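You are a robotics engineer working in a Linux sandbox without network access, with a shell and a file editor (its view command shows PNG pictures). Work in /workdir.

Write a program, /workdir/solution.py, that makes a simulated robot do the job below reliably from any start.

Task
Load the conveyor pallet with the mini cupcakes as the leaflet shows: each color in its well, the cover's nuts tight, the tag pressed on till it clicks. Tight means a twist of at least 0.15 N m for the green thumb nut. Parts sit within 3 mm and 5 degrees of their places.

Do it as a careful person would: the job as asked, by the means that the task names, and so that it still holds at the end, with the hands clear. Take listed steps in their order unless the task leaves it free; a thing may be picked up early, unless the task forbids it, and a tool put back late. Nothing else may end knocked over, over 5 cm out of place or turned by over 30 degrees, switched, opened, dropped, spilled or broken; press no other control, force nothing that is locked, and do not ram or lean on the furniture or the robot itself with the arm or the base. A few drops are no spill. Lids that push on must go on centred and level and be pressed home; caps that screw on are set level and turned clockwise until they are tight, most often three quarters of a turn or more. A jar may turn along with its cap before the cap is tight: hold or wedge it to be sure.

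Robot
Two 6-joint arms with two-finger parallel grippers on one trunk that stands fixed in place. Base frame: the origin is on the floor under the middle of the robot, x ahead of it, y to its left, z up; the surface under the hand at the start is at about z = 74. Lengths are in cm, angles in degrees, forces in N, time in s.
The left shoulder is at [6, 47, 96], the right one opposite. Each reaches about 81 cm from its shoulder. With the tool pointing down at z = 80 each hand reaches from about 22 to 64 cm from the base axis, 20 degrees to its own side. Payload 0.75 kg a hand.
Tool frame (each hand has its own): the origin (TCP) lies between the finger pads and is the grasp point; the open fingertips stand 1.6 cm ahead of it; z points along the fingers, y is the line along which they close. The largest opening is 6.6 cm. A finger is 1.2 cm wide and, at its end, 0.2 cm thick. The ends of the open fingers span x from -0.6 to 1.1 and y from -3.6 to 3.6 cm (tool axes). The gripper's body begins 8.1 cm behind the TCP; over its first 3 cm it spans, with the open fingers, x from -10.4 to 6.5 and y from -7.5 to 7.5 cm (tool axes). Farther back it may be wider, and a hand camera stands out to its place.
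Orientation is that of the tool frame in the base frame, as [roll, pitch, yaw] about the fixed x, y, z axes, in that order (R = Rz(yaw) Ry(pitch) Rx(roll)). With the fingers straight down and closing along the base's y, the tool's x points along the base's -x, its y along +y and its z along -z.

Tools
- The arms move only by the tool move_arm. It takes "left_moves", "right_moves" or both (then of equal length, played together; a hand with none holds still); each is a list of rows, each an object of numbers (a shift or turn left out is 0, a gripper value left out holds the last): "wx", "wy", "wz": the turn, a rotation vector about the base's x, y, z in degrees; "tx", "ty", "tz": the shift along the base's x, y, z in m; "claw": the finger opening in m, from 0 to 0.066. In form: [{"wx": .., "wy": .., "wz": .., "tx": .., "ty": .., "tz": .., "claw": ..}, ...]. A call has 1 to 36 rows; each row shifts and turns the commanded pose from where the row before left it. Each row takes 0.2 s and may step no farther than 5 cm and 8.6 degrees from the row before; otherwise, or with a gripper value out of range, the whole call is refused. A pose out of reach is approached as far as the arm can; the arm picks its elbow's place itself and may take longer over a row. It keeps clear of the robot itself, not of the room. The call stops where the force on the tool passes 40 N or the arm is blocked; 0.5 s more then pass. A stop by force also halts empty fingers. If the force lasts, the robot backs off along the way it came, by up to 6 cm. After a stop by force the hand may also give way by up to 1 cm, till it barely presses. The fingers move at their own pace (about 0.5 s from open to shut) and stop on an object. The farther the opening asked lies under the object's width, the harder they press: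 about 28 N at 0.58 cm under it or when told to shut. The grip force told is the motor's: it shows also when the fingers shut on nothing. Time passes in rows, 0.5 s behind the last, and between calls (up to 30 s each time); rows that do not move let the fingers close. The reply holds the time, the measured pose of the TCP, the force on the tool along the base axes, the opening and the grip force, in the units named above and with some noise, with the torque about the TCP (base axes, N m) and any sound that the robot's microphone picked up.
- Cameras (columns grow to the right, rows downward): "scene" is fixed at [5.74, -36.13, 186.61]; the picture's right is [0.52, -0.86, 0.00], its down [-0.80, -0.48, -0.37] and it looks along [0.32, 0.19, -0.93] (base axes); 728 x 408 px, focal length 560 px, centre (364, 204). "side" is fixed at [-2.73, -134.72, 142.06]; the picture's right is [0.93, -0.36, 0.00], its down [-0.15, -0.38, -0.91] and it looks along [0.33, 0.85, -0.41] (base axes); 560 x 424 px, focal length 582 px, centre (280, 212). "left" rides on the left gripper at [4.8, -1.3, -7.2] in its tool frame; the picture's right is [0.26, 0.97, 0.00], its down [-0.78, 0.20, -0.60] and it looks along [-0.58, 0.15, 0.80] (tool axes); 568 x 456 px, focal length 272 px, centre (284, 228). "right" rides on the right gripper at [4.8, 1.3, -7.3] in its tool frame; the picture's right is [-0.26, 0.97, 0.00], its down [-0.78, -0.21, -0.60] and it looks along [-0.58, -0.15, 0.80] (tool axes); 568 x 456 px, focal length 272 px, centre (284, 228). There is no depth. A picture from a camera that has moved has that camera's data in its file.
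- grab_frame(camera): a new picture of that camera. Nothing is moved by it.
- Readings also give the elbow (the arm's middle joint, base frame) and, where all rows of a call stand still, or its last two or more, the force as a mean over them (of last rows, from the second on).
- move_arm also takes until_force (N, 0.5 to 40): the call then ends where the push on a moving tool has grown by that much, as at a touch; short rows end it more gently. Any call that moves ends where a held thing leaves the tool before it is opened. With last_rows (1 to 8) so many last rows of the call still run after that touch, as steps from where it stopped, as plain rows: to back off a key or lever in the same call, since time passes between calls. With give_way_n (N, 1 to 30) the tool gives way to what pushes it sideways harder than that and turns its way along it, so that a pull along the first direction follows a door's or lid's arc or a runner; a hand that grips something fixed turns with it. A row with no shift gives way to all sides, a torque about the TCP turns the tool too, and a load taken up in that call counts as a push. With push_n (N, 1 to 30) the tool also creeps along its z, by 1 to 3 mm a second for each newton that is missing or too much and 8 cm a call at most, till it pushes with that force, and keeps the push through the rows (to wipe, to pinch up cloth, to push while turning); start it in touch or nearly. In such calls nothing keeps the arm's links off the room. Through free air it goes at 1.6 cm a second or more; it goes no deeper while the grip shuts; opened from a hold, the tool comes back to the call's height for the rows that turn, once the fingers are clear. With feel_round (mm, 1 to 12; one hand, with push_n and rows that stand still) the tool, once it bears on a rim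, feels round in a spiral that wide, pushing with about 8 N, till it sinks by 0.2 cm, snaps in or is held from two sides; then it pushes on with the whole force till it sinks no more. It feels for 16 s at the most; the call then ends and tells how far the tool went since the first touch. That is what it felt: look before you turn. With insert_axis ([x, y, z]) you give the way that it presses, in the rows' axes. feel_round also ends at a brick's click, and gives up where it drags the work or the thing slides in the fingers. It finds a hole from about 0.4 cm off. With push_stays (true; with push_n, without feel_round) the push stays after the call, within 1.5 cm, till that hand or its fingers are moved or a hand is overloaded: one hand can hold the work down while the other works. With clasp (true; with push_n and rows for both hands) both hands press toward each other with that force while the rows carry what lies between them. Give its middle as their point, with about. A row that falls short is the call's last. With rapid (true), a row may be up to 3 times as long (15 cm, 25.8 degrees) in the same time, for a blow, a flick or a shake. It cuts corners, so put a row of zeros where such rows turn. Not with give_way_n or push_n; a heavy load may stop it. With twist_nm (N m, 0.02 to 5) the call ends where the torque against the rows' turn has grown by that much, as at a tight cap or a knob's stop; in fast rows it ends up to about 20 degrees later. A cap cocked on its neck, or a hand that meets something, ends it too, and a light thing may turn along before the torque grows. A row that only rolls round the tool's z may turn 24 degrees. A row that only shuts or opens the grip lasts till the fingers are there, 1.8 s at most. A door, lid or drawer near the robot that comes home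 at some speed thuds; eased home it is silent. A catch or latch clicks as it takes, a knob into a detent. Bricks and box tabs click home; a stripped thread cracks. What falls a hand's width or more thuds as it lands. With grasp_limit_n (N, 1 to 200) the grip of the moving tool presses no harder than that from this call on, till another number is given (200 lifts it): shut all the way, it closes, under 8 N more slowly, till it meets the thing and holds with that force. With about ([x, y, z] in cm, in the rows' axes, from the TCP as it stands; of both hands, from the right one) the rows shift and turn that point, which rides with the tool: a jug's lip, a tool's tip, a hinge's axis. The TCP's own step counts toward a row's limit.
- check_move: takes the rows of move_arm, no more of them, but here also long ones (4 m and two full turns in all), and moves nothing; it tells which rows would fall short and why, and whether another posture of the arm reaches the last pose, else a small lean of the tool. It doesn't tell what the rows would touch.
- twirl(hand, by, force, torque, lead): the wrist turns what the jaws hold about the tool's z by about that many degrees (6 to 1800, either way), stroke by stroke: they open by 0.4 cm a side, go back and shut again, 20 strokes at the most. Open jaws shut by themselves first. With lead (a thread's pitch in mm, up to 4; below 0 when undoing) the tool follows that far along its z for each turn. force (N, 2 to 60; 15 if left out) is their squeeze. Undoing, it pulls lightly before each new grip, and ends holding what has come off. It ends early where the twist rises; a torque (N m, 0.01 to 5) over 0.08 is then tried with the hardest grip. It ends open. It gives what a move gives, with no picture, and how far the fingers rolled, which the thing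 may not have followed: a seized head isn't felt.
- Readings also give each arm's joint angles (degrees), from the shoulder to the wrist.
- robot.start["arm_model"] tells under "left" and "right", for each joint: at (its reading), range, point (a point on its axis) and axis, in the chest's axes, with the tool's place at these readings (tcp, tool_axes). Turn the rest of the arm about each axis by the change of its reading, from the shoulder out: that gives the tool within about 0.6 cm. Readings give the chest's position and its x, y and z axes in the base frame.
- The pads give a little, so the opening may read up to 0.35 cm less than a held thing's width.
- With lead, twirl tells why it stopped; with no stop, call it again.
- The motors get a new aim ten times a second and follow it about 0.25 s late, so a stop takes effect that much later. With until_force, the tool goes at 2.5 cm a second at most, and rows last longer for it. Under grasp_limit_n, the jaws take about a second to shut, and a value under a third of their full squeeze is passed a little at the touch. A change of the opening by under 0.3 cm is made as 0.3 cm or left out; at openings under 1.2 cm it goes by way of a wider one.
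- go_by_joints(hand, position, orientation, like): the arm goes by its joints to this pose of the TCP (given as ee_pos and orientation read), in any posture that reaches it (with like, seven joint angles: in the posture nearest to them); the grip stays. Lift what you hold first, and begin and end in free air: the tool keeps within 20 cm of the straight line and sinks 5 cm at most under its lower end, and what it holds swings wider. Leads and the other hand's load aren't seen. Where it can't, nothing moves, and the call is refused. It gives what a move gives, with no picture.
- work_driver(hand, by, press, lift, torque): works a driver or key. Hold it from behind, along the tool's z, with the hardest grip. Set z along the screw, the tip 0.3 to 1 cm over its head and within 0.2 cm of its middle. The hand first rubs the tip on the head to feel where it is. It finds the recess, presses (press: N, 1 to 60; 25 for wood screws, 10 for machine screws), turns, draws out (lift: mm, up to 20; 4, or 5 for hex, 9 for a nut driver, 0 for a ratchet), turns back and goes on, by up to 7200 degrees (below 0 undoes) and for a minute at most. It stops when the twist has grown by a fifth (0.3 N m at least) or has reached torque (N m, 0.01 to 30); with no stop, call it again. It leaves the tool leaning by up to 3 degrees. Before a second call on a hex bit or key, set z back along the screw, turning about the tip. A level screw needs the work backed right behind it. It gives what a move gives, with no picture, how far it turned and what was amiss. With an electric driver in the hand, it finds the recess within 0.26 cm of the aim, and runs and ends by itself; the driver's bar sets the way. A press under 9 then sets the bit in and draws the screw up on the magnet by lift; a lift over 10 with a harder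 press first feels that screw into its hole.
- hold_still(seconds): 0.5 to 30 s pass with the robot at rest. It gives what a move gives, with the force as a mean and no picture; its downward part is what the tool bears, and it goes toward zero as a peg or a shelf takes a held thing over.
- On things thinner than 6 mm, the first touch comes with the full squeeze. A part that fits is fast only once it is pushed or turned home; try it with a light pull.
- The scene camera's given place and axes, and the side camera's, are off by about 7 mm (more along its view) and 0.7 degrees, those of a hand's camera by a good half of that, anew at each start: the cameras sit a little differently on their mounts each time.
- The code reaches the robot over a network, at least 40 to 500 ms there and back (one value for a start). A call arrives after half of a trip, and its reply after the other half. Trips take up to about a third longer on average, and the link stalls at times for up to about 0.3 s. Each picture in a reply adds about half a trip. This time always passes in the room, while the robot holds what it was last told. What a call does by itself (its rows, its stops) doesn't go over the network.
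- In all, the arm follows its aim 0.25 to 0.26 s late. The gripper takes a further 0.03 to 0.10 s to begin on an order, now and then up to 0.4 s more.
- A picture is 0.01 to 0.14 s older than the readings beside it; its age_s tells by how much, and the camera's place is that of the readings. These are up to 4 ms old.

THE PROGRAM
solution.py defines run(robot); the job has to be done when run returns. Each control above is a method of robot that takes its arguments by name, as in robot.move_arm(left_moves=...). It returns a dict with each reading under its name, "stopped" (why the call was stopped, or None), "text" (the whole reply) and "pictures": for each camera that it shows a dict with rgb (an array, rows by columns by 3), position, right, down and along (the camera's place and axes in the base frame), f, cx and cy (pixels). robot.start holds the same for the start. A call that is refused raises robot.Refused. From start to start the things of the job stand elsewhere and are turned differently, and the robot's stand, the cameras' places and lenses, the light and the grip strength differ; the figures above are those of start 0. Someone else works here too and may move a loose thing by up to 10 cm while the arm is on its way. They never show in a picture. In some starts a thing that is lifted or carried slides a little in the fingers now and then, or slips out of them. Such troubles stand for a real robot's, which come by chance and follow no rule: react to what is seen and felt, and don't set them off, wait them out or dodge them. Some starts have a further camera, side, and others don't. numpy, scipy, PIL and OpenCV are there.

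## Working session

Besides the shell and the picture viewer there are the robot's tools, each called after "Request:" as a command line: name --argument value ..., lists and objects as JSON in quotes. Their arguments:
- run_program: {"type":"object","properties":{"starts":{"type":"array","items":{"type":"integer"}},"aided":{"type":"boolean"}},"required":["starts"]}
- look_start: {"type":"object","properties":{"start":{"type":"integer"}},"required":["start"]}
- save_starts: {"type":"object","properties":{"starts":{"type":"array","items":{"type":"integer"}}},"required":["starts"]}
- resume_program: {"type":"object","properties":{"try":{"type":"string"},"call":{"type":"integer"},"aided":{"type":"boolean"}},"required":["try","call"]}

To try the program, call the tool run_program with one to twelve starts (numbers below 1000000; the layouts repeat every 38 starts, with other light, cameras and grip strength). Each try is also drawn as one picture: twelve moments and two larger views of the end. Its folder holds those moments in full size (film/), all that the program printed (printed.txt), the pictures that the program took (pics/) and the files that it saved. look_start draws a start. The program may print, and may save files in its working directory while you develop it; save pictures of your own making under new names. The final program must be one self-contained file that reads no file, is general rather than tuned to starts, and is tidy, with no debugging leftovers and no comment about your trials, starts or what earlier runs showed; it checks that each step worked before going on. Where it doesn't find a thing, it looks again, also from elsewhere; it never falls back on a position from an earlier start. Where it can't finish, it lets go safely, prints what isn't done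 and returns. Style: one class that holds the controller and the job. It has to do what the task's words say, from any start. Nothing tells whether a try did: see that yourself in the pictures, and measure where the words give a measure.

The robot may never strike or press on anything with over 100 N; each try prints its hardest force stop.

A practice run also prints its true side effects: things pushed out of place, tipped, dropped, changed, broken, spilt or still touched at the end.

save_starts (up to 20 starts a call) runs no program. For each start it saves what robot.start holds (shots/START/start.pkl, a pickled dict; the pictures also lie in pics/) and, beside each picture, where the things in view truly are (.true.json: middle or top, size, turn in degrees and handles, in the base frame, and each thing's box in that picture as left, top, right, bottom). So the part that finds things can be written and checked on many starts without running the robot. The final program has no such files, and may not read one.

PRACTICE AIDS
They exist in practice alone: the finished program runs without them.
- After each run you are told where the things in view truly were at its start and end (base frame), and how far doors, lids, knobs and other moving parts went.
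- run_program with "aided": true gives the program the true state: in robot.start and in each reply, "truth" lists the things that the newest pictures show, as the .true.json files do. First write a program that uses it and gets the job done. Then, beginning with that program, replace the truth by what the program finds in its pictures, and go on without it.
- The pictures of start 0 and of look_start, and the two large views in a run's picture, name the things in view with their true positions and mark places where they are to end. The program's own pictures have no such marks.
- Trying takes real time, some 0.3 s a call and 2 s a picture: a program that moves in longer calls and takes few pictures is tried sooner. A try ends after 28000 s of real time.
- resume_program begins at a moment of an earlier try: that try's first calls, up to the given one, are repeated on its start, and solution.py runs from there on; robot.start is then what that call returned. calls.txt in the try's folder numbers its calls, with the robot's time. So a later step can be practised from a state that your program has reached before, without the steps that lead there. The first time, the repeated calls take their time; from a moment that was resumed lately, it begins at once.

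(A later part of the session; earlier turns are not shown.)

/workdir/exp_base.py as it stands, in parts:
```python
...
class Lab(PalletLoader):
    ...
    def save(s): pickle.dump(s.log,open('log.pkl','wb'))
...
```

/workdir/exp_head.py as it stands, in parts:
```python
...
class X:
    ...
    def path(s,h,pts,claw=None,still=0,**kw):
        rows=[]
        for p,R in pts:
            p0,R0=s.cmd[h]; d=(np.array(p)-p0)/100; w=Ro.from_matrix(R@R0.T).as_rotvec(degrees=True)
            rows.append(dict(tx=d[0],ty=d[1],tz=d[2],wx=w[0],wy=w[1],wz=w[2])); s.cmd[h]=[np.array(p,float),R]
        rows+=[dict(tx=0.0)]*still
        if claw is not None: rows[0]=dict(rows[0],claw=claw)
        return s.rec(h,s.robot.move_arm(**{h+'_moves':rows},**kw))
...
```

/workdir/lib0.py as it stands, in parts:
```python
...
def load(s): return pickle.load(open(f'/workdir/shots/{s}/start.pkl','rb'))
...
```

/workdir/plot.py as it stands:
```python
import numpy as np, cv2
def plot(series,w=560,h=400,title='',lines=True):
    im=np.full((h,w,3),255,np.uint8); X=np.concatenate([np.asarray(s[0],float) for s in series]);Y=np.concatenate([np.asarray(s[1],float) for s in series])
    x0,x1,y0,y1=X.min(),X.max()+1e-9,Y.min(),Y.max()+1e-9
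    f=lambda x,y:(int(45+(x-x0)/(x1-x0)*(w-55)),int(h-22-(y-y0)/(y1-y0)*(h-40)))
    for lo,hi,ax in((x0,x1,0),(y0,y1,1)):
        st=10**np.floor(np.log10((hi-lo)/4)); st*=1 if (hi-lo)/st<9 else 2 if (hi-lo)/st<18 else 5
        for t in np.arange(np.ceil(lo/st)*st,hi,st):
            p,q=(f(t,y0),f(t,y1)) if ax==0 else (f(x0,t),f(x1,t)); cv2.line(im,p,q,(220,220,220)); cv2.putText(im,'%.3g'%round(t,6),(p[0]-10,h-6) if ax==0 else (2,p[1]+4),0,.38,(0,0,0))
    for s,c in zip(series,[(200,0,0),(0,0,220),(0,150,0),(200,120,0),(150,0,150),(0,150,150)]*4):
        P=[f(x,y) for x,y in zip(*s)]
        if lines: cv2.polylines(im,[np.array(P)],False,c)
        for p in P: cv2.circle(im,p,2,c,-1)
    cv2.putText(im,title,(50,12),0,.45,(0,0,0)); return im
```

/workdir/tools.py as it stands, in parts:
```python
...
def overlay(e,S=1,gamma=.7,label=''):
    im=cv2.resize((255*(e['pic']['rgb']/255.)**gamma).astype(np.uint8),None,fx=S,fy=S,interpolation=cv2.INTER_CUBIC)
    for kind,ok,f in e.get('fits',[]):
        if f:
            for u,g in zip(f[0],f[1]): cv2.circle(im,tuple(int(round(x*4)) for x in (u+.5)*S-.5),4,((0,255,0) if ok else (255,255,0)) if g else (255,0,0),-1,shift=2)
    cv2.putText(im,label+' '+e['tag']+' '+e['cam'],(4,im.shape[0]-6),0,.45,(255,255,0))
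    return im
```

Request:
run_program --starts '[9,7,10,24]' --aided true

```text
start 9: the program ran to its end; ended at 849 s after 422 calls; force stops 0; side effects: none; picture: runs/021_start9/film.png
truly, at the start (base frame, cm): conveyor pallet middle [49.7, -7.8, 75.9], turned -94.0 degrees; nest plate middle [48.0, -44.2, 75.8], turned 13.0 degrees; pink mini cupcake middle [27.1, -27.2, 76.7], turned 177.0 degrees; white mini cupcake middle [30.8, 12.9, 76.7], turned -68.0 degrees; brown mini cupcake middle [33.2, -4.8, 76.7], turned -1.0 degrees; white mini cupcake middle [35.5, -11.6, 76.7], turned 24.0 degrees; brown mini cupcake middle [28.5, 2.6, 76.7], turned -38.0 degrees; pink mini cupcake middle [26.8, -20.1, 76.7], turned -85.0 degrees; clear cover middle [39.0, 33.7, 77.9], turned 157.0 degrees; green thumb nut middle [28.2, -13.9, 74.8], turned -113.0 degrees; green thumb nut middle [47.2, 14.5, 74.8], turned -149.0 degrees; orange tag middle [41.5, -30.1, 74.9], turned 151.0 degrees; cupcake pallet leaflet middle [73.3, -8.1, 87.3], turned -97.0 degrees
truly, at the end (base frame, cm): conveyor pallet middle [41.3, -5.1, 75.9], turned -94.0 degrees; nest plate middle [41.2, -5.1, 77.8], turned 86.0 degrees; pink mini cupcake middle [45.1, 1.6, 77.9], turned -171.0 degrees; white mini cupcake middle [38.1, 1.9, 77.9], turned -56.0 degrees; brown mini cupcake middle [44.2, -12.2, 77.9], turned -19.0 degrees; white mini cupcake middle [44.7, -5.2, 77.9], turned -26.0 degrees; brown mini cupcake middle [38.0, -4.9, 77.9], turned -72.0 degrees; pink mini cupcake middle [37.4, -11.8, 77.9], turned -88.0 degrees; clear cover middle [38.2, 33.7, 77.9], turned 156.0 degrees; green thumb nut middle [28.2, -13.9, 74.8], turned -113.0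 degrees; green thumb nut middle [47.2, 14.5, 74.8], turned -149.0 degrees; orange tag middle [41.5, -30.1, 74.9], turned 151.0 degrees
At 131 s: the white cupcake has shifted in the fingers
At 626 s: the cover has shifted in the fingers
At 731 s: the cover has shifted in the fingers
At 817 s: the cover has shifted in the fingers
Not done: cover, green nut, green nut, orange tag

start 7: the program ran to its end; ended at 1351 s after 640 calls; force stops 0; side effects: none; picture: runs/021_start7/film.png
truly, at the start (base frame, cm): conveyor pallet middle [42.3, -7.8, 75.9], turned -91.0 degrees; nest plate middle [41.0, -51.0, 75.8], turned -68.0 degrees; pink mini cupcake middle [23.6, -5.9, 76.7], turned 102.0 degrees; white mini cupcake middle [26.7, 4.7, 76.7], turned 28.0 degrees; brown mini cupcake middle [26.8, -21.9, 76.7], turned 79.0 degrees; white mini cupcake middle [25.2, -14.0, 76.7], turned -66.0 degrees; brown mini cupcake middle [36.5, 13.8, 76.7], turned 110.0 degrees; pink mini cupcake middle [41.8, -28.8, 76.7], turned 156.0 degrees; clear cover middle [43.3, 33.4, 77.9], turned 14.0 degrees; green thumb nut middle [43.2, 17.4, 74.8], turned -160.0 degrees; green thumb nut middle [53.9, 9.3, 74.8], turned -78.0 degrees; orange tag middle [55.1, -8.6, 74.9], turned 70.0 degrees; cupcake pallet leaflet middle [69.6, -11.7, 87.3], turned -87.0 degrees
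truly, at the end (base frame, cm): conveyor pallet middle [39.3, -2.7, 75.9], turned -89.0 degrees; nest plate middle [39.2, -2.6, 77.8], turned 91.0 degrees; pink mini cupcake middle [42.4, 4.2, 77.9], turned 134.0 degrees; white mini cupcake middle [35.6, 4.2, 77.9], turned 46.0 degrees; brown mini cupcake middle [42.9, -9.4, 77.9], turned 80.0 degrees; white mini cupcake middle [42.7, -2.7, 77.9], turned 26.0 degrees; brown mini cupcake middle [35.8, -2.8, 77.9], turned 173.0 degrees; pink mini cupcake middle [36.1, -9.5, 77.9], turned 174.0 degrees; clear cover middle [39.4, -2.7, 80.5], turned -89.0 degrees; green thumb nut middle [39.0, 11.0, 77.8], turned 100.0 degrees; green thumb nut middle [39.6, -16.4, 77.8], turned -61.0 degrees; orange tag middle [34.0, -16.6, 76.2], turned 111.0 degrees
At 1260 s: the tag hasn't clicked
At 1299 s: the tag hasn't clicked
At 1343 s: the tag hasn't clicked
Not done: orange tag

start 10: the program ran to its end; ended at 622 s after 346 calls; force stops 0; side effects: none; picture: runs/021_start10/film.png
truly, at the start (base frame, cm): conveyor pallet middle [46.5, -8.5, 75.9], turned -90.0 degrees; nest plate middle [45.6, -45.4, 75.8], turned 177.0 degrees; pink mini cupcake middle [32.5, -18.5, 76.7], turned 85.0 degrees; white mini cupcake middle [23.5, 7.1, 76.7], turned -101.0 degrees; brown mini cupcake middle [58.1, -31.2, 76.7], turned -133.0 degrees; white mini cupcake middle [31.2, -8.3, 76.7], turned -30.0 degrees; brown mini cupcake middle [31.1, 6.5, 76.7], turned -50.0 degrees; pink mini cupcake middle [24.4, -22.5, 76.7], turned -27.0 degrees; clear cover middle [43.3, 31.3, 77.9], turned 96.0 degrees; green thumb nut middle [23.2, -11.4, 74.8], turned 92.0 degrees; green thumb nut middle [41.4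, 11.3, 74.8], turned -37.0 degrees; orange tag middle [39.3, -29.6, 74.9], turned 121.0 degrees; cupcake pallet leaflet middle [71.4, -1.6, 87.3], turned -102.0 degrees
truly, at the end (base frame, cm): conveyor pallet middle [45.0, -6.4, 75.9], turned -88.0 degrees; nest plate middle [44.9, -6.4, 77.8], turned -88.0 degrees; pink mini cupcake middle [48.1, 1.0, 78.4], turned 79.0 degrees; white mini cupcake middle [41.3, 0.4, 77.9], turned -87.0 degrees; brown mini cupcake middle [48.4, -13.2, 77.9], turned -102.0 degrees; white mini cupcake middle [48.3, -6.3, 77.9], turned -93.0 degrees; brown mini cupcake middle [41.4, -6.7, 77.9], turned -79.0 degrees; pink mini cupcake middle [41.9, -13.3, 77.9], turned -40.0 degrees; clear cover middle [43.0, 31.6, 77.9], turned 95.0 degrees; green thumb nut middle [23.2, -11.4, 74.8], turned 92.0 degrees; green thumb nut middle [32.8, 15.4, 74.8], turned -38.0 degrees; orange tag middle [39.3, -29.6, 74.9], turned 121.0 degrees
At 378 s: stopped in row 4 (left hand): the held thing left the tool; the commanded pose is now the measured one
At 498 s: the cover has shifted in the fingers
At 549 s: stopped in row 5 (left hand): the held thing left the tool; the commanded pose is now the measured one
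At 592 s: the cover has shifted in the fingers
Not done: cover, green nut, green nut, orange tag

start 24: the program ran to its end; ended at 587 s after 321 calls; force stops 0; side effects: none; picture: runs/021_start24/film.png
truly, at the start (base frame, cm): conveyor pallet middle [46.5, -3.5, 75.9], turned -90.0 degrees; nest plate middle [39.4, -43.1, 75.8], turned -29.0 degrees; pink mini cupcake middle [40.9, -25.0, 76.7], turned -20.0 degrees; white mini cupcake middle [30.8, 17.2, 76.7], turned 100.0 degrees; brown mini cupcake middle [31.8, 0.1, 76.7], turned 179.0 degrees; white mini cupcake middle [32.7, -14.1, 76.7], turned 111.0 degrees; brown mini cupcake middle [24.3, -4.6, 76.7], turned -42.0 degrees; pink mini cupcake middle [31.2, -23.5, 76.7], turned 92.0 degrees; clear cover middle [38.5, 38.2, 77.9], turned -54.0 degrees; green thumb nut middle [53.2, 15.8, 74.8], turned -107.0 degrees; green thumb nut middle [41.0, 16.4, 74.8], turned 65.0 degrees; orange tag middle [47.6, -24.7, 74.9], turned 85.0 degrees; cupcake pallet leaflet middle [69.6, -9.6, 87.3], turned -90.0 degrees
truly, at the end (base frame, cm): conveyor pallet middle [45.4, -4.4, 75.9], turned -91.0 degrees; nest plate middle [45.4, -4.4, 77.8], turned 89.0 degrees; pink mini cupcake middle [41.8, -11.3, 77.9], turned -7.0 degrees; white mini cupcake middle [42.0, 2.5, 77.9], turned 99.0 degrees; brown mini cupcake middle [48.7, -11.4, 77.9], turned 164.0 degrees; white mini cupcake middle [48.8, -4.6, 77.9], turned 67.0 degrees; brown mini cupcake middle [42.1, -4.6, 77.9], turned -73.0 degrees; pink mini cupcake middle [49.0, 2.3, 77.9], turned 74.0 degrees; clear cover middle [39.1, 38.0, 77.9], turned -54.0 degrees; green thumb nut middle [53.2, 15.8, 74.8], turned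 -107.0 degrees; green thumb nut middle [41.0, 16.4, 74.8], turned 65.0 degrees; orange tag middle [47.6, -24.7, 74.9], turned 85.0 degrees
At 129 s: the right hand has no hold of the nest
At 440 s: the cover has shifted in the fingers
At 498 s: the cover has shifted in the fingers
At 558 s: the cover has shifted in the fingers
Not done: cover, green nut, green nut, orange tag
```

```bash
cd /workdir && awk '/== press_on/{f=1} f' runs/021_start7/log.txt | cut -c1-190 | sed -n 1,60p; grep -h '!!!' runs/021*/log.txt
```

```text
== press_on t1189 orange tag
== take t1189 orange tag right lean 12 cost 4.3
t1195 travel<reach_for<take right [53.39 -9.07 84.84] err [ 0.13 -0.02  0.24] [-0.   0.3 -0.1] F [9.7, 9.3, -1.0] w 3.63 
   #182 reach_for right orange tag ok p0.96 l141 s1 true [55.1, -8.6, 74.9] tilt 0 off [ 0.03 -0.49  0.  ]
t1197 reach_for<take<fetch right [54.25 -9.07 80.43] err [-0.11 -0.28 -0.86] [-0.1  0.2  0. ] F [-11.5, -10.0, 0.9] w 3.63 
   #183 reach_for right orange tag ok p0.89 l160 s3 true [55.1, -8.6, 74.9] tilt 0 off [-0.02 -0.5   0.  ]
t1200 reach_for<take<fetch right [55.14 -9.1  76.03] err [0.09 0.15 0.35] [-0. -0. -0.] F [12.4, 11.0, -1.1] w 3.63 
   #184 reach_for right orange tag ok p0.98 l251 s5 true [55.1, -8.6, 74.9] tilt 0 off [ 0.06 -0.47 -0.  ]
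t1202 settle<reach_for<take right [55.21 -9.07 76.03] err [ 0.01 -0.04 -0.48] [-0.3  0.2  0.1] F [-8.2, -8.3, 1.5] w 3.63 
t1203 settle<reach_for<take right [55.21 -9.07 76.03] err [-0.1  -0.04 -0.32] [0.1 0.1 0.2] F [-10.7, -9.2, 1.5] w 3.63 
t1205 settle<reach_for<take right [55.21 -9.07 76.03] err [-0.07 -0.02  0.2 ] [-0.   0.2 -0.3] F [5.6, 5.8, 1.8] w 3.61 
GRIP right tag 2.25 13.5
t1209 take<fetch<press_on right [55.35 -8.99 79.02] err [0.31 0.18 1.12] [ 0.4 -0.7  0.1] F [7.2, 7.1, -3.4] w 2.25 
   #185 watch right orange tag ok p1.00 l99 s1 true [54.9, -8.8, 76.8] tilt 1 off [ 0.07 -0.4  -0.05] rel [ 0.51 -0.04  2.01] tl 1.3
t1215 travel<hover<press_on right [ 33.87 -16.73  81.78] err [-0.02 -0.32 -0.1 ] [-0.2  0.1 -0.3] F [3.2, 3.8, -0.5] w 2.25 
   #186 watch right pallet ok p1.00 l394 s1 true [39.3, -2.7, 75.9] tilt 0 off [ 0.06 -0.24  0.01]
   #186 watch right orange tag ok p1.00 l104 s2 true [34.0, -16.2, 80.8] tilt 1 off [-0.09 -0.2  -0.12] rel [ 0.46 -0.03  2.04] tl 0.4
t1218 hover<press_on<fill right [ 33.85 -16.78  78.49] err [ 0.02 -0.01 -0.07] [ 0.  -0.2  0.4] F [-0.7, -2.0, -0.1] w 2.25 
   #187 watch right pallet ok p1.00 l303 s2 true [39.3, -2.7, 75.9] tilt 0 off [ 0.06 -0.24  0.01]
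   #187 watch right orange tag ok p1.00 l99 s1 true [34.1, -16.5, 77.5] tilt 1 off [-0.22 -0.24 -0.04] rel [ 0.45 -0.02  1.99] tl 0.6
t1220 settle<hover<press_on right [ 33.85 -16.77  78.45] err [ 0.07 -0.06  0.11] [-0.1 -0.1  0.1] F [-0.9, -0.2, -0.7] w 2.25 
t1221 settle<hover<press_on right [ 33.85 -16.77  78.45] err [0.02 0.05 0.05] [ 0.3 -0.1  0. ] F [-2.5, -3.5, -1.1] w 2.25 
t1223 settle<hover<press_on right [ 33.85 -16.77  78.45] err [-0.08 -0.01  0.01] [-0.1  0.  -0.2] F [-1.4, -1.4, -0.5] w 2.25 
t1225 lower<press_on<fill right [ 33.85 -16.77  77.25] err [-0.09 -0.07 -0.17] [0.1 0.2 0. ] F [0.8, 0.2, 0.6] w 2.25 
   #188 watch right pallet ok p1.00 l269 s5 true [39.3, -2.7, 75.9] tilt 0 off [ 0.06 -0.24  0.01]
   #188 watch right orange tag ok p0.93 l97 s1 true [34.1, -16.6, 76.3] tilt 1 off [-0.23 -0.16 -0.1 ] rel [ 0.46 -0.02  2.02] tl 0.1
t1229 rise<press_on<fill right [ 33.78 -16.81  81.36] err [-0.09 -0.07 -0.03] [-0.1 -0.   0.2] F [0.9, 2.0, -1.1] w 3.66 
   #189 check_seat right pallet ok p1.00 l367 s0 true [39.3, -2.7, 75.9] tilt 0 off [ 0.06 -0.24  0.01]
   #189 check_seat right orange tag ok p1.00 l198 s1 true [34.0, -16.6, 76.2] tilt 0 off [-0.15 -0.19 -0.13] rel [13.81 -5.61  1.16] tl 0.4
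t1234 travel<reach_for<press_on right [ 32.95 -18.46  87.89] err [-0.06 -0.37 -0.31] [-0.3  0.3  0. ] F [2.2, 2.9, -0.7] w 0.0 
   #190 reach_for right orange tag ok p1.00 l136 s1 true [34.0, -16.6, 76.2] tilt 0 off [-0.14 -0.19 -0.15] rel [13.8  -5.6   1.15] tl 0.5
t1236 reach_for<press_on<fill right [ 33.38 -17.64  83.47] err [-0.03  0.03 -0.05] [ 0.2 -0.1 -0.1] F [-2.6, -2.4, -0.5] w 0.0 
   #191 reach_for right orange tag ok p1.00 l168 s0 true [34.0, -16.6, 76.2] tilt 0 off [-0.14 -0.18 -0.16] rel [13.8  -5.59  1.13] tl 0.5
t1239 reach_for<press_on<fill right [ 33.84 -16.81  79.05] err [-0.15  0.09 -0.05] [-0.1  0.2 -0.2] F [2.1, 1.5, 0.2] w 0.0 
   #192 reach_for right orange tag ok p1.00 l142 s1 true [34.0, -16.6, 76.2] tilt 0 off [-0.13 -0.17 -0.19] rel [13.79 -5.58  1.11] tl 0.4
t1240 settle<reach_for<press_on right [ 33.85 -16.8   79.03] err [-0.    0.09  0.03] [ 0.  -0.1  0.2] F [1.1, -0.5, -1.5] w 0.0 
t1242 press_on<fill<attempt right [ 33.85 -16.88  78.55] err [ 0.01  0.03 -0.33] [-0.2  0.2  0. ] F [-3.2, -3.6, 4.6] w 0.0 
t1244 press_on<fill<attempt right [ 33.85 -16.92  78.88] err [0.04 0.06 0.01] [ 0.3 -0.1 -0. ] F [1.1, 0.2, 4.0] w 0.0 push 8
t1245 press_on<fill<attempt right [ 33.81 -16.98  78.87] err [ 0.03  0.07 -0.  ] [ 0.2 -0.1 -0.1] F [-1.1, -1.6, 4.8] w 0.0 push 12
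t1247 press_on<fill<attempt right [ 33.78 -17.05  78.87] err [0.08 0.02 0.06] [ 0.1 -0.2  0.1] F [0.9, 1.4, 5.9] w 0.0 push 16
t1248 press_on<fill<attempt right [ 33.7  -17.07  78.81] err [-0.    0.    0.02] [ 0.2 -0.   0.1] F [-0.8, -2.0, 10.1] w 0.0 push 20
t1250 press_on<fill<attempt right [ 33.7  -17.07  78.79] err [ 0.   -0.01  0.02] [ 0.1 -0.1 -0. ] F [0.1, -0.3, 13.9] w 0.0 push 24
t1252 press_on<fill<attempt right [ 33.7  -17.05  78.77] err [ 0.01 -0.01  0.  ] [-0.1 -0.1  0.2] F [0.0, 0.3, 15.2] w 0.0 push 28
t1253 press_on<fill<attempt right [ 33.69 -17.04  78.77] err [-0.02  0.01  0.  ] [ 0.1 -0.  -0. ] F [0.1, 0.5, 17.1] w 0.0 push 32
t1255 press_on<fill<attempt right [ 33.71 -17.05  78.76] err [ 0.01 -0.01 -0.01] [ 0.1 -0.2 -0. ] F [1.1, 0.6, 14.9] w 0.0 push 36
t1256 press_on<fill<attempt right [ 33.7  -17.04  78.77] err [-0.01  0.   -0.02] [-0. -0.  0.] F [3.2, 3.7, 17.8] w 0.0 push 40
t1258 press_on<fill<attempt right [ 33.7  -17.05  78.8 ] err [0.   0.   0.02] [0.1 0.  0.1] F [5.0, 4.7, 19.6] w 0.0 push 44
t1260 rise<press_on<fill right [ 33.7  -17.05  83.77] err [0.01 0.11 0.06] [0.1 0.  0.1] F [2.1, 1.1, -2.8] w 0.0 
== FAILED press_on RuntimeError("the tag hasn't clicked")
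== MISHAP the tag hasn't clicked
== WITHDRAW
t1264 rise<withdraw<withdraw right [ 33.71 -17.18  87.71] err [-0.02 -0.02  0.16] [-0.  -0.2 -0.1] F [-0.3, -0.7, -0.4] w 1.2 
t1268 travel<park<withdraw right [  1.  -19.5 100. ] err [-0.26 -0.18  0.  ] [ 0.2 -0.1 -0.1] F [0.1, 3.5, 0.2] w 1.2 
== survey t1268
   #193 search scene pallet ok p1.00 l451 s1 true [39.3, -2.7, 75.9] tilt 0 off [ 0.06 -0.24  0.01]
   #193 search scene leaflet ok p1.00 l310 s0 
== press_on t1268 orange tag
t1274 travel<reach_for<press_on right [ 32.94 -18.46  87.89] err [0.02 0.04 0.06] [ 0.2  0.  -0.2] F [-1.1, -1.4, -0.4] w 0.0 
   #194 reach_for right orange tag ok p1.00 l134 s0 true [34.0, -16.6, 76.2] tilt 0 off [-0.12 -0.17 -0.2 ] rel [13.78 -5.58  1.1 ] tl 0.5
t1277 reach_for<press_on<fill right [ 33.38 -17.64  83.47] err [0.06 0.09 0.03] [ 0.1 -0.  -0.1] F [-1.2, -2.0, -1.1] w 0.0 
!!! t378 take<fetch<seat_cupcake stopped in row 4 (left hand): the held thing left the tool; the commanded pose is now the measured one None []
!!! t549 take<fetch<fit_plate stopped in row 5 (left hand): the held thing left the tool; the commanded pose is now the measured one None []
```

```bash
cd /workdir && grep -E "ROLL|== screw|screw_on (left|right) green" runs/021_start7/log.txt | cut -c1-170
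```

```text
== screw_on t518 green nut
   #115 screw_on left green nut ok p1.00 l210 s1 true [39.0, 11.0, 78.4] tilt 0 off [ 0.34 -0.3  -0.07] rel [-13.67   0.02   3.52] tl 0.4
ROLL left (48, 4, 15) 0.12 w 2.58 lag 0.88 F [-2.0, 1.7, 0.2]
   #117 screw_on left green nut ok p1.00 l228 s1 true [39.0, 11.0, 78.3] tilt 0 off [ 0.32 -0.3  -0.04] rel [-13.66   0.01   3.45] tl 0.6
ROLL left (48, 4, 15) 0.15 w 2.6 lag 0.70 F [0.2, -2.3, 0.2]
   #119 screw_on left green nut ok p1.00 l230 s1 true [39.0, 11.0, 78.3] tilt 0 off [ 0.3  -0.32 -0.1 ] rel [-13.65   0.01   3.38] tl 0.8
ROLL left (48, 4, 15) 0.16 w 2.65 lag 0.93 F [3.0, -2.0, 1.5]
   #121 screw_on left green nut ok p1.00 l247 s1 true [39.0, 11.0, 78.2] tilt 0 off [ 0.29 -0.33 -0.08] rel [-13.64   0.     3.31] tl 0.9
ROLL left (48, 4, 15) 0.09 w 2.69 lag 0.62 F [3.6, -3.4, 1.9]
   #123 screw_on left green nut ok p1.00 l227 s1 true [39.0, 11.0, 78.2] tilt 0 off [ 0.28 -0.33 -0.14] rel [-13.63  -0.01   3.24] tl 1.0
ROLL left (48, 4, 15) 0.11 w 2.69 lag 0.74 F [2.8, -3.3, 1.9]
   #125 screw_on left green nut ok p1.00 l230 s1 true [39.0, 11.0, 78.1] tilt 0 off [ 0.27 -0.34 -0.12] rel [-13.62  -0.01   3.17] tl 1.1
ROLL left (48, 4, 15) 0.14 w 2.65 lag 0.61 F [1.3, -1.0, -0.4]
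   #127 screw_on left green nut ok p1.00 l226 s1 true [39.0, 11.0, 78.1] tilt 0 off [ 0.26 -0.35 -0.18] rel [-13.62  -0.02   3.11] tl 1.3
ROLL left (48, 4, 15) 0.14 w 2.58 lag 0.93 F [0.2, -0.5, -0.3]
   #129 screw_on left green nut ok p1.00 l227 s1 true [39.0, 11.0, 78.0] tilt 0 off [ 0.26 -0.35 -0.15] rel [-13.62  -0.02   3.04] tl 1.3
ROLL left (48, 4, 15) 0.17 w 2.58 lag 1.00 F [-0.1, -0.5, -0.8]
   #131 screw_on left green nut ok p1.00 l226 s1 true [39.0, 11.0, 78.0] tilt 0 off [ 0.25 -0.36 -0.21] rel [-13.61  -0.02   2.98] tl 1.4
ROLL left (48, 4, 15) 0.13 w 2.58 lag 0.69 F [3.0, -2.4, 0.0]
   #133 screw_on left green nut ok p1.00 l223 s1 true [39.0, 11.0, 77.9] tilt 0 off [ 0.25 -0.36 -0.17] rel [-13.61  -0.02   2.91] tl 1.4
ROLL left (48, 4, 15) 0.19 w 2.62 lag 0.95 F [-3.6, 3.1, 0.7]
   #135 screw_on left green nut ok p1.00 l225 s1 true [39.0, 11.0, 77.9] tilt 0 off [ 0.25 -0.36 -0.23] rel [-13.6   -0.02   2.85] tl 1.5
ROLL left (48, 4, 15) 0.17 w 2.69 lag 1.04 F [3.0, -3.6, -0.3]
   #137 screw_on left green nut ok p1.00 l225 s1 true [39.0, 11.0, 77.8] tilt 0 off [ 0.25 -0.37 -0.18] rel [-13.6   -0.02   2.8 ] tl 1.6
ROLL left (48, 4, 15) 0.32 w 2.62 lag 1.32 F [5.8, -4.9, 0.1]
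   #139 screw_on left green nut ok p1.00 l230 s0 true [39.0, 11.0, 77.8] tilt 0 off [ 0.24 -0.37 -0.23] rel [-13.6   -0.03   2.76] tl 1.6
ROLL left (48, 1, 25) 0.42 w 2.53 lag 1.34 F [3.5, -2.1, 2.2]
== screw_on t841 green nut
   #156 screw_on right green nut ok p1.00 l221 s0 true [39.6, -16.4, 78.4] tilt 0 off [-0.15 -0.24 -0.07] rel [13.69 -0.01  3.54] tl 0.1
ROLL right (48, 4, 15) 0.08 w 2.69 lag 0.41 F [-0.4, 0.0, -0.2]
   #158 screw_on right green nut ok p1.00 l224 s1 true [39.6, -16.4, 78.3] tilt 0 off [-0.15 -0.24 -0.02] rel [13.69 -0.01  3.49] tl 0.2
ROLL right (48, 4, 15) 0.11 w 2.6 lag 0.20 F [-4.0, -5.2, -1.1]
   #160 screw_on right green nut ok p1.00 l227 s1 true [39.6, -16.4, 78.3] tilt 0 off [-0.15 -0.24 -0.07] rel [13.69 -0.01  3.44] tl 0.2
ROLL right (48, 4, 15) 0.17 w 2.58 lag 0.23 F [-3.7, -4.1, -0.2]
   #162 screw_on right green nut ok p1.00 l230 s1 true [39.6, -16.4, 78.2] tilt 0 off [-0.15 -0.24 -0.01] rel [13.7  -0.01  3.4 ] tl 0.3
ROLL right (48, 4, 15) 0.11 w 2.67 lag 0.33 F [-0.4, -2.0, 1.0]
   #164 screw_on right green nut ok p0.97 l214 s1 true [39.6, -16.4, 78.2] tilt 0 off [-0.15 -0.24 -0.08] rel [13.7  -0.01  3.34] tl 0.3
ROLL right (48, 4, 15) 0.17 w 2.69 lag 0.30 F [-0.1, -0.1, -0.7]
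   #166 screw_on right green nut ok p1.00 l221 s1 true [39.6, -16.4, 78.1] tilt 0 off [-0.15 -0.24 -0.02] rel [13.7  -0.01  3.29] tl 0.4
ROLL right (48, 4, 15) 0.14 w 2.69 lag -0.10 F [1.7, 0.3, 0.3]
   #168 screw_on right green nut ok p0.97 l213 s1 true [39.6, -16.4, 78.1] tilt 0 off [-0.15 -0.24 -0.07] rel [13.7  -0.01  3.24] tl 0.5
ROLL right (48, 4, 15) 0.11 w 2.58 lag -0.08 F [-4.6, -4.8, 0.0]
   #170 screw_on right green nut ok p0.97 l222 s1 true [39.6, -16.4, 78.0] tilt 0 off [-0.15 -0.24 -0.02] rel [13.7  -0.01  3.19] tl 0.4
ROLL right (48, 4, 15) 0.06 w 2.67 lag -0.06 F [-0.6, -2.0, 0.1]
   #172 screw_on right green nut ok p0.97 l214 s1 true [39.6, -16.4, 78.0] tilt 0 off [-0.15 -0.24 -0.07] rel [13.7  -0.01  3.14] tl 0.5
ROLL right (48, 4, 15) 0.04 w 2.69 lag -0.10 F [-1.5, -1.8, 0.1]
   #174 screw_on right green nut ok p1.00 l222 s1 true [39.6, -16.4, 77.9] tilt 0 off [-0.15 -0.24 -0.02] rel [13.7  -0.01  3.09] tl 0.5
ROLL right (48, 4, 15) 0.05 w 2.65 lag -0.19 F [-0.6, -1.6, -0.1]
   #176 screw_on right green nut ok p1.00 l230 s1 true [39.6, -16.4, 77.9] tilt 0 off [-0.15 -0.24 -0.07] rel [13.7  -0.01  3.04] tl 0.6
ROLL right (48, 4, 15) 0.08 w 2.6 lag -0.11 F [-2.0, -1.7, 0.4]
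   #178 screw_on right green nut ok p1.00 l228 s1 true [39.6, -16.4, 77.8] tilt 0 off [-0.15 -0.24 -0.03] rel [13.71 -0.02  2.98] tl 0.7
ROLL right (48, 4, 15) 0.27 w 2.62 lag -0.07 F [-3.5, -6.2, 2.9]
   #180 screw_on right green nut ok p1.00 l240 s1 true [39.6, -16.4, 77.8] tilt 0 off [-0.15 -0.24 -0.07] rel [13.71 -0.02  2.94] tl 0.7
ROLL right (48, 1, 25) 0.42 w 2.65 lag 0.34 F [-4.3, -6.7, -1.6]
```

```bash
cd /workdir && for s in 9 10 24 7; do echo "=== $s"; awk '/== fit_plate.*cover/{f=1} /== screw_on/{f=0} f' runs/021_start$s/log.txt | grep -v "search scene" | grep -E "cover|GRIP|MISHAP" | cut -c1-170 | sed -n 1,24p; done
```

```text
=== 9
== fit_plate t566 cover
== take t566 cover left lean 18 cost 2.9
   #104 reach_for left cover ok p0.93 l670 s2 true [39.0, 33.7, 77.9] tilt 0 off [-0.51  0.35  0.  ]
   #105 reach_for left cover ok p0.90 l733 s1 true [39.0, 33.7, 77.9] tilt 0 off [-0.52  0.38  0.  ]
   #106 reach_for left cover ok p0.66 l616 s1 true [39.0, 33.7, 77.9] tilt 0 off [-0.52  0.38  0.  ]
GRIP left cover 3.06 32.9
   #107 watch left cover ok p0.74 l551 s1 true [39.0, 33.8, 80.8] tilt 0 off [-0.55  0.36 -0.07] rel [ 2.55 -0.03  7.84] tl 0.2
   #108 watch left cover ok p0.74 l556 s0 true [41.0, -4.9, 87.1] tilt 0 off [-0.28  0.32  0.08] rel [ 2.57 -0.04  7.83] tl 0.2
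   #109 ear_height right cover ok p0.89 l410 s1 true [41.0, -4.9, 87.1] tilt 0 off [-0.27  0.31  0.08] rel [ 2.57 -0.05  7.82] tl 0.1
   #110 watch left cover ok p0.67 l486 s0 true [41.2, -5.2, 82.3] tilt 0 off [-0.07  0.36  0.12] rel [ 2.59 -0.04  7.82] tl 0.4
   #111 ear_height right cover BAD p0.55 l317 s12 true [41.2, -5.2, 82.3] tilt 0 off [-0.07  0.36  0.12] rel [ 2.59 -0.04  7.82] tl 0.4
   #112 watch left cover ok p0.75 l529 s0 true [41.1, -5.1, 81.9] tilt 0 off [-0.05  0.37  0.14] rel [ 2.6  -0.04  7.82] tl 0.2
   #113 ear_height right cover ok p0.75 l398 s6 true [41.1, -5.1, 82.0] tilt 0 off [-0.4  -0.07  0.06] rel [ 2.24 -0.67  7.91] tl 2.8
   #114 watch left cover BAD p0.08 l37 s1 true [41.1, -4.9, 80.9] tilt 3 off [-0.6  -0.02  0.1 ] rel [ 2.23 -0.65  7.9 ] tl 0.6
== FAILED fit_plate RuntimeError('the cover has shifted in the fingers')
== MISHAP the cover has shifted in the fingers
   #115 withdraw left cover ok p0.74 l509 s9 true [39.0, 34.0, 80.1] tilt 4 off [0.31 0.39 0.24] rel [ 1.56 -0.05  7.89] tl 1.4
== fit_plate t658 cover
== take t658 cover left lean 18 cost 2.9
   #117 reach_for left cover ok p0.91 l654 s0 true [38.5, 33.2, 77.9] tilt 0 off [-0.45  0.39  0.  ]
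   #118 reach_for left cover ok p0.88 l710 s1 true [38.5, 33.2, 77.9] tilt 0 off [-0.45  0.41  0.  ]
   #119 reach_for left cover ok p0.68 l604 s1 true [38.5, 33.2, 77.9] tilt 0 off [-0.44  0.42  0.  ]
GRIP left cover 3.07 33.5
   #120 watch left cover ok p0.74 l563 s1 true [38.4, 33.4, 80.9] tilt 0 off [-0.45  0.32 -0.09] rel [ 2.61 -0.08  7.84] tl 0.2
=== 10
== fit_plate t461 cover
== take t461 cover left lean 24 cost 3.4
   #95 reach_for left cover ok p0.97 l803 s1 true [43.3, 31.3, 77.9] tilt 0 off [-0.45  0.79  0.  ]
   #96 reach_for left cover ok p0.93 l894 s0 true [43.3, 31.3, 77.9] tilt 0 off [-0.45  0.79  0.  ]
   #97 reach_for left cover ok p0.83 l852 s3 true [43.3, 31.3, 77.9] tilt 0 off [-0.44  0.76  0.  ]
GRIP left cover 3.03 24.3
   #98 watch left cover ok p0.82 l787 s1 true [43.3, 31.3, 80.7] tilt 0 off [-0.46  0.71 -0.1 ] rel [ 3.33 -0.    7.72] tl 0.6
   #99 watch left cover BAD p0.60 l578 s13 true [43.6, -7.9, 85.1] tilt 2 off [-0.11  0.54  0.08] rel [3.34 0.   7.73] tl 3.3
== FAILED fit_plate RuntimeError('the cover has shifted in the fingers')
== MISHAP the cover has shifted in the fingers
   #100 withdraw left cover ok p0.85 l797 s1 true [42.4, 31.7, 78.3] tilt 2 off [-0.51  0.63 -0.07] rel [3.54 0.15 7.75] tl 1.2
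== fit_plate t528 cover
== take t528 cover left lean 24 cost 3.4
   #102 reach_for left cover ok p0.94 l834 s0 true [43.2, 31.4, 77.9] tilt 0 off [-0.42  0.68  0.  ]
   #103 reach_for left cover ok p0.93 l884 s0 true [43.2, 31.4, 77.9] tilt 0 off [-0.41  0.68  0.  ]
   #104 reach_for left cover ok p0.78 l830 s1 true [43.2, 31.4, 77.9] tilt 0 off [-0.41  0.67  0.  ]
GRIP left cover 3.06 24.0
== MISHAP stopped in row 5 (left hand): the held thing left the tool; the commanded pose is now the measured one
== fit_plate t557 cover
== take t557 cover left lean 24 cost 3.4
   #106 reach_for left cover ok p0.96 l838 s1 true [43.0, 31.7, 77.9] tilt 0 off [-0.45  0.75  0.  ]
   #107 reach_for left cover ok p0.92 l877 s3 true [43.0, 31.7, 77.9] tilt 0 off [-0.45  0.71  0.  ]
   #108 reach_for left cover ok p0.76 l813 s0 true [43.0, 31.7, 77.9] tilt 0 off [-0.45  0.72  0.  ]
GRIP left cover 3.06 24.4
=== 24
== fit_plate t409 cover
== take t409 cover left lean 18 cost 2.8
   #88 reach_for left cover ok p1.00 l773 s12 true [38.5, 38.2, 77.9] tilt 0 off [-0.43  0.3   0.  ]
   #89 reach_for left cover ok p0.94 l747 s2 true [38.5, 38.2, 77.9] tilt 0 off [-0.47  0.29  0.  ]
   #90 reach_for left cover ok p0.77 l701 s3 true [38.5, 38.2, 77.9] tilt 0 off [-0.46  0.27  0.  ]
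GRIP left cover 3.06 31.9
   #91 watch left cover ok p0.84 l621 s0 true [38.1, 38.3, 80.6] tilt 1 off [-0.51  0.27 -0.02] rel [2.55 0.02 7.77] tl 0.5
   #92 watch left cover BAD p0.49 l368 s1 true [45.1, -4.2, 87.4] tilt 0 off [0.   0.33 0.04] rel [2.55 0.02 7.77] tl 0.1
== FAILED fit_plate RuntimeError('the cover has shifted in the fingers')
== MISHAP the cover has shifted in the fingers
   #93 withdraw left cover ok p0.84 l614 s0 true [39.0, 38.1, 80.1] tilt 1 off [-0.56  0.29 -0.06] rel [2.56 0.02 7.77] tl 0.6
== fit_plate t469 cover
== take t469 cover left lean 18 cost 2.8
   #95 reach_for left cover ok p1.00 l774 s3 true [38.7, 38.1, 77.9] tilt 0 off [-0.43  0.26  0.  ]
   #96 reach_for left cover ok p0.95 l743 s1 true [38.7, 38.1, 77.9] tilt 0 off [-0.45  0.25  0.  ]
   #97 reach_for left cover ok p0.75 l670 s2 true [38.7, 38.1, 77.9] tilt 0 off [-0.44  0.24  0.  ]
GRIP left cover 3.06 32.0
   #98 watch left cover ok p0.82 l606 s1 true [38.5, 38.3, 80.8] tilt 0 off [-0.53  0.19 -0.06] rel [ 2.4  -0.    7.76] tl 0.5
   #99 watch left cover BAD p0.46 l338 s6 true [45.0, -4.2, 87.0] tilt 0 off [0.01 0.3  0.44] rel [2.4  0.   7.76] tl 0.2
== FAILED fit_plate RuntimeError('the cover has shifted in the fingers')
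== MISHAP the cover has shifted in the fingers
   #100 withdraw left cover ok p0.86 l684 s2 true [39.1, 38.1, 79.7] tilt 0 off [-0.54  0.23 -0.08] rel [ 2.56 -0.    8.13] tl 0.2
== fit_plate t526 cover
== take t526 cover left lean 18 cost 2.8
=== 7
== fit_plate t458 cover
== take t458 cover left lean 12 cost 2.5
   #91 reach_for left cover ok p1.00 l707 s2 true [43.3, 33.4, 77.9] tilt 0 off [ 0.54 -0.36  0.  ]
   #92 reach_for left cover ok p0.97 l754 s2 true [43.3, 33.4, 77.9] tilt 0 off [ 0.56 -0.38  0.  ]
   #93 reach_for left cover ok p0.92 l808 s1 true [43.3, 33.4, 77.9] tilt 0 off [ 0.58 -0.38  0.  ]
GRIP left cover 3.04 23.8
   #94 watch left cover ok p0.88 l642 s0 true [43.2, 33.4, 80.5] tilt 1 off [ 0.58 -0.31  0.  ] rel [1.8  0.04 8.01] tl 0.7
   #95 watch left cover ok p0.89 l641 s0 true [39.4, -2.6, 86.8] tilt 0 off [ 0.09 -0.34  0.05] rel [1.81 0.04 8.01] tl 0.1
   #96 ear_height right cover ok p0.75 l295 s10 true [39.4, -2.6, 86.8] tilt 0 off [ 0.07 -0.4  -0.09] rel [1.78 0.04 8.07] tl 0.1
   #97 watch left cover ok p0.80 l581 s1 true [39.4, -2.5, 82.8] tilt 0 off [-0.01 -0.31  0.02] rel [1.79 0.05 8.05] tl 0.1
   #98 ear_height right cover ok p0.70 l361 s4 true [39.4, -2.5, 82.9] tilt 0 off [ 0.   -0.33 -0.13] rel [1.78 0.06 8.08] tl 0.2
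   #99 watch left cover ok p0.82 l586 s1 true [39.3, -2.6, 82.2] tilt 0 off [ 0.07 -0.31 -0.07] rel [1.79 0.06 8.06] tl 0.2
   #100 ear_height right cover ok p0.73 l377 s3 true [39.3, -2.6, 82.2] tilt 0 off [ 0.07 -0.34 -0.11] rel [1.78 0.06 8.09] tl 0.2
   #101 watch left cover ok p0.87 l543 s1 true [39.3, -2.7, 80.6] tilt 0 off [ 0.01 -0.36 -0.12] rel [1.8  0.06 8.06] tl 0.5
   #102 ear_height right cover ok p0.71 l333 s2 true [39.3, -2.7, 80.6] tilt 0 off [ 0.03 -0.37 -0.15] rel [1.8  0.07 8.08] tl 0.5
   #103 watch left cover ok p0.84 l538 s1 true [39.4, -2.8, 80.5] tilt 0 off [-0.09 -0.22  0.05] rel [ 2.02 -0.02  7.85] tl 0.3
   #104 ear_height right cover BAD p0.80 l380 s26 true [39.4, -2.8, 80.5] tilt 0 off [-0.09 -0.22  0.05] rel [ 2.02 -0.02  7.85] tl 0.3
   #105 fit_plate right cover ok p0.83 l388 s4 true [39.4, -2.8, 80.5] tilt 0 off [ 0.08 -0.3  -0.16] rel [0.11 0.1  2.44] tl 0.3
   #106 check_seat left cover ok p0.77 l543 s1 true [39.4, -2.8, 80.5] tilt 0 off [ 0.09 -0.33 -0.15] rel [0.14 0.09 2.45] tl 0.2
```

```bash
cd /workdir && ls runs/021_start9/pics | head -12; ls runs/021_start9/pics | wc -l; grep -c grab_frame runs/021_start9/calls.txt; cat lib0.py | head -30; cat tools.py | head -50
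```

```text
000_left.json
000_left.png
000_right.json
000_right.png
000_scene.json
000_scene.png
000_side.json
000_side.png
007_scene.json
007_scene.png
010_left.json
010_left.png
298
145
import numpy as np, json, pickle, cv2
def load(s): return pickle.load(open(f'/workdir/shots/{s}/start.pkl','rb'))
def truth(s):
    d=[]
    for c in ['scene','side','left','right']:
        try: t=json.load(open(f'/workdir/shots/{s}/pics/000_{c}.true.json'))['things']
        except: continue
        d+=[a for a in t if not any(a['name']==b['name'] and a['centre']==b['centre'] for b in d)]
    return d
def proj(p,P):
    P=np.asarray(P,float)-p['position']
    z=P@p['along']
    return np.stack([p['cx']+p['f']*(P@p['right'])/z,p['cy']+p['f']*(P@p['down'])/z],-1)
def rect(p,o,ex,ey,w,h,res):
    u,v=np.meshgrid((np.arange(int(w*res))+.5)/res,(np.arange(int(h*res))+.5)/res)
    P=np.asarray(o)+u[...,None]*np.asarray(ex)+v[...,None]*np.asarray(ey)
    q=proj(p,P).astype(np.float32)
    return cv2.remap(p['rgb'],q[...,0]-.5,q[...,1]-.5,cv2.INTER_CUBIC)
import glob,pickle,sys
exec(''.join(open(f).read() for f in sorted(glob.glob('/workdir/src/*.py'))))
from an import grid
from scipy import ndimage as ndi
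from plot import plot
np.set_printoptions(suppress=True,precision=2,linewidth=200)
def rlog(run): return pickle.load(open(glob.glob(f'/workdir/runs/{run}')[0]+'/log.pkl','rb'))
def views_of(log,kind,tag=None,k=0):
    out=[]
    for e in log:
        if e['cam'] in HANDS and (tag is None or e['tag']==tag):
            P=[p for kk,c,p in e['things'] if kk==kind][k]
            out.append((e['pic'],inv(e['eye'])@P,finger_mask(e['pic'],inv(e['tools'][e['cam']])@e['eye'],e['reply'][e['cam']+'_grip_width'])))
    return out
def ticks(im,x0,x1,y0,y1,res,txt=''):
    st=.5 if x1-x0<7 else 1
    for x in np.arange(np.ceil(x0/st)*st,x1,st): X=int((x-x0)*res); cv2.line(im,(X,0),(X,6),(255,0,0)); cv2.putText(im,'%g'%x,(X-10,16),0,.33,(255,0,0))
    for y in np.arange(np.ceil(y0/st)*st,y1,st): Y=int((y1-y)*res); cv2.line(im,(0,Y),(6,Y),(255,0,0)); cv2.putText(im,'%g'%y,(8,Y+3),0,.33,(255,0,0))
    cv2.putText(im,txt,(40,im.shape[0]-5),0,.4,(255,255,0)); return im
def stack(views,z,x0,x1,y0,y1,res,maxd=35,grad=False,gain=1,plane='xy'):
    u,v=np.meshgrid(x0+(np.arange(int((x1-x0)*res))+.5)/res,y1-(np.arange(int((y1-y0)*res))+.5)/res)
    X=np.stack({'xy':[u,v,0*u+z],'xz':[u,0*u+z,v],'yz':[0*u+z,u,v]}[plane],-1); acc=0;W=1e-6
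    for p,M,mask in views:
        C=apply(M,X); q=project(p,C); w=(sample(np.pad(1-mask[1:-1,1:-1],1).astype(np.float32),q)>.99)&(norm(C,axis=-1)<maxd)&(C[...,2]>1)
        im=cv2.remap(p['rgb'],*np.moveaxis(q.astype(np.float32),-1,0),cv2.INTER_CUBIC).astype(np.float32)
        if grad:
            g=np.sqrt(im.mean(2)+10); g=np.hypot(ndi.gaussian_filter(g,1.5,order=(0,1)),ndi.gaussian_filter(g,1.5,order=(1,0))); im=np.repeat((g*res/grad).clip(0,1)[...,None]*400,3,2)
        acc=acc+im*w[...,None];W=W+w[...,None]
    return ticks((gain*acc/W).clip(0,255).astype(np.uint8).copy(),x0,x1,y0,y1,res,'%s %g'%(plane,z))
def overlay(e,S=1,gamma=.7,label=''):
    im=cv2.resize((255*(e['pic']['rgb']/255.)**gamma).astype(np.uint8),None,fx=S,fy=S,interpolation=cv2.INTER_CUBIC)
    for kind,ok,f in e.get('fits',[]):
        if f:
            for u,g in zip(f[0],f[1]): cv2.circle(im,tuple(int(round(x*4)) for x in (u+.5)*S-.5),4,((0,255,0) if ok else (255,255,0)) if g else (255,0,0),-1,shift=2)
    cv2.putText(im,label+' '+e['tag']+' '+e['cam'],(4,im.shape[0]-6),0,.45,(255,255,0))
    return im
```

```bash
cd /workdir && cat >> tools.py <<'E'
import os
from PIL import Image
def rl(run):
    d=glob.glob(f'/workdir/runs/{run}')[0]; log=pickle.load(open(d+'/log.pkl','rb'))
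    fs=sorted((f for f in glob.glob(d+'/pics/*.png') if not os.path.basename(f).startswith('000')),key=lambda f:int(os.path.basename(f).split('_')[0]))
    assert len(fs)==len(log),(len(fs),len(log))
    for e,f in zip(log,fs): e['file']=f; e['run']=os.path.basename(d)
    return {e['n']:e for e in log}
def px(e):
    if 'rgb' not in e['pic']: e['pic']['rgb']=np.array(Image.open(e['file']).convert('RGB'))
    return e
def sheet(ims,cols,name):
    h=max(i.shape[0] for i in ims); w=max(i.shape[1] for i in ims); rows=-(-len(ims)//cols)
    out=np.zeros((rows*h,cols*w,3),np.uint8)
    for k,i in enumerate(ims): out[k//cols*h:k//cols*h+i.shape[0],k%cols*w:k%cols*w+i.shape[1]]=i
    Image.fromarray(out).save(name)
E
cat > v.py <<'E'
# v.py out.png cols [raw] run:n,n ...
from tools import *
a=sys.argv[1:]; out,cols=a[0],int(a[1]); raw='raw' in a; ims=[]
for x in a[2:]:
    if ':' not in x: continue
    r,ns=x.split(':'); L=rl(r)
    for n in ns.split(','):
        e=px(L[int(n)])
        if raw: e['fits']=[]
        ims.append(overlay(e,1,.8,r[-7:]+' #'+n))
sheet(ims,cols,out)
E
python3 v.py a.png 3 021_start9:110,111,113 021_start24:92 021_start10:99 021_start7:102
```

```text
(no output)
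```

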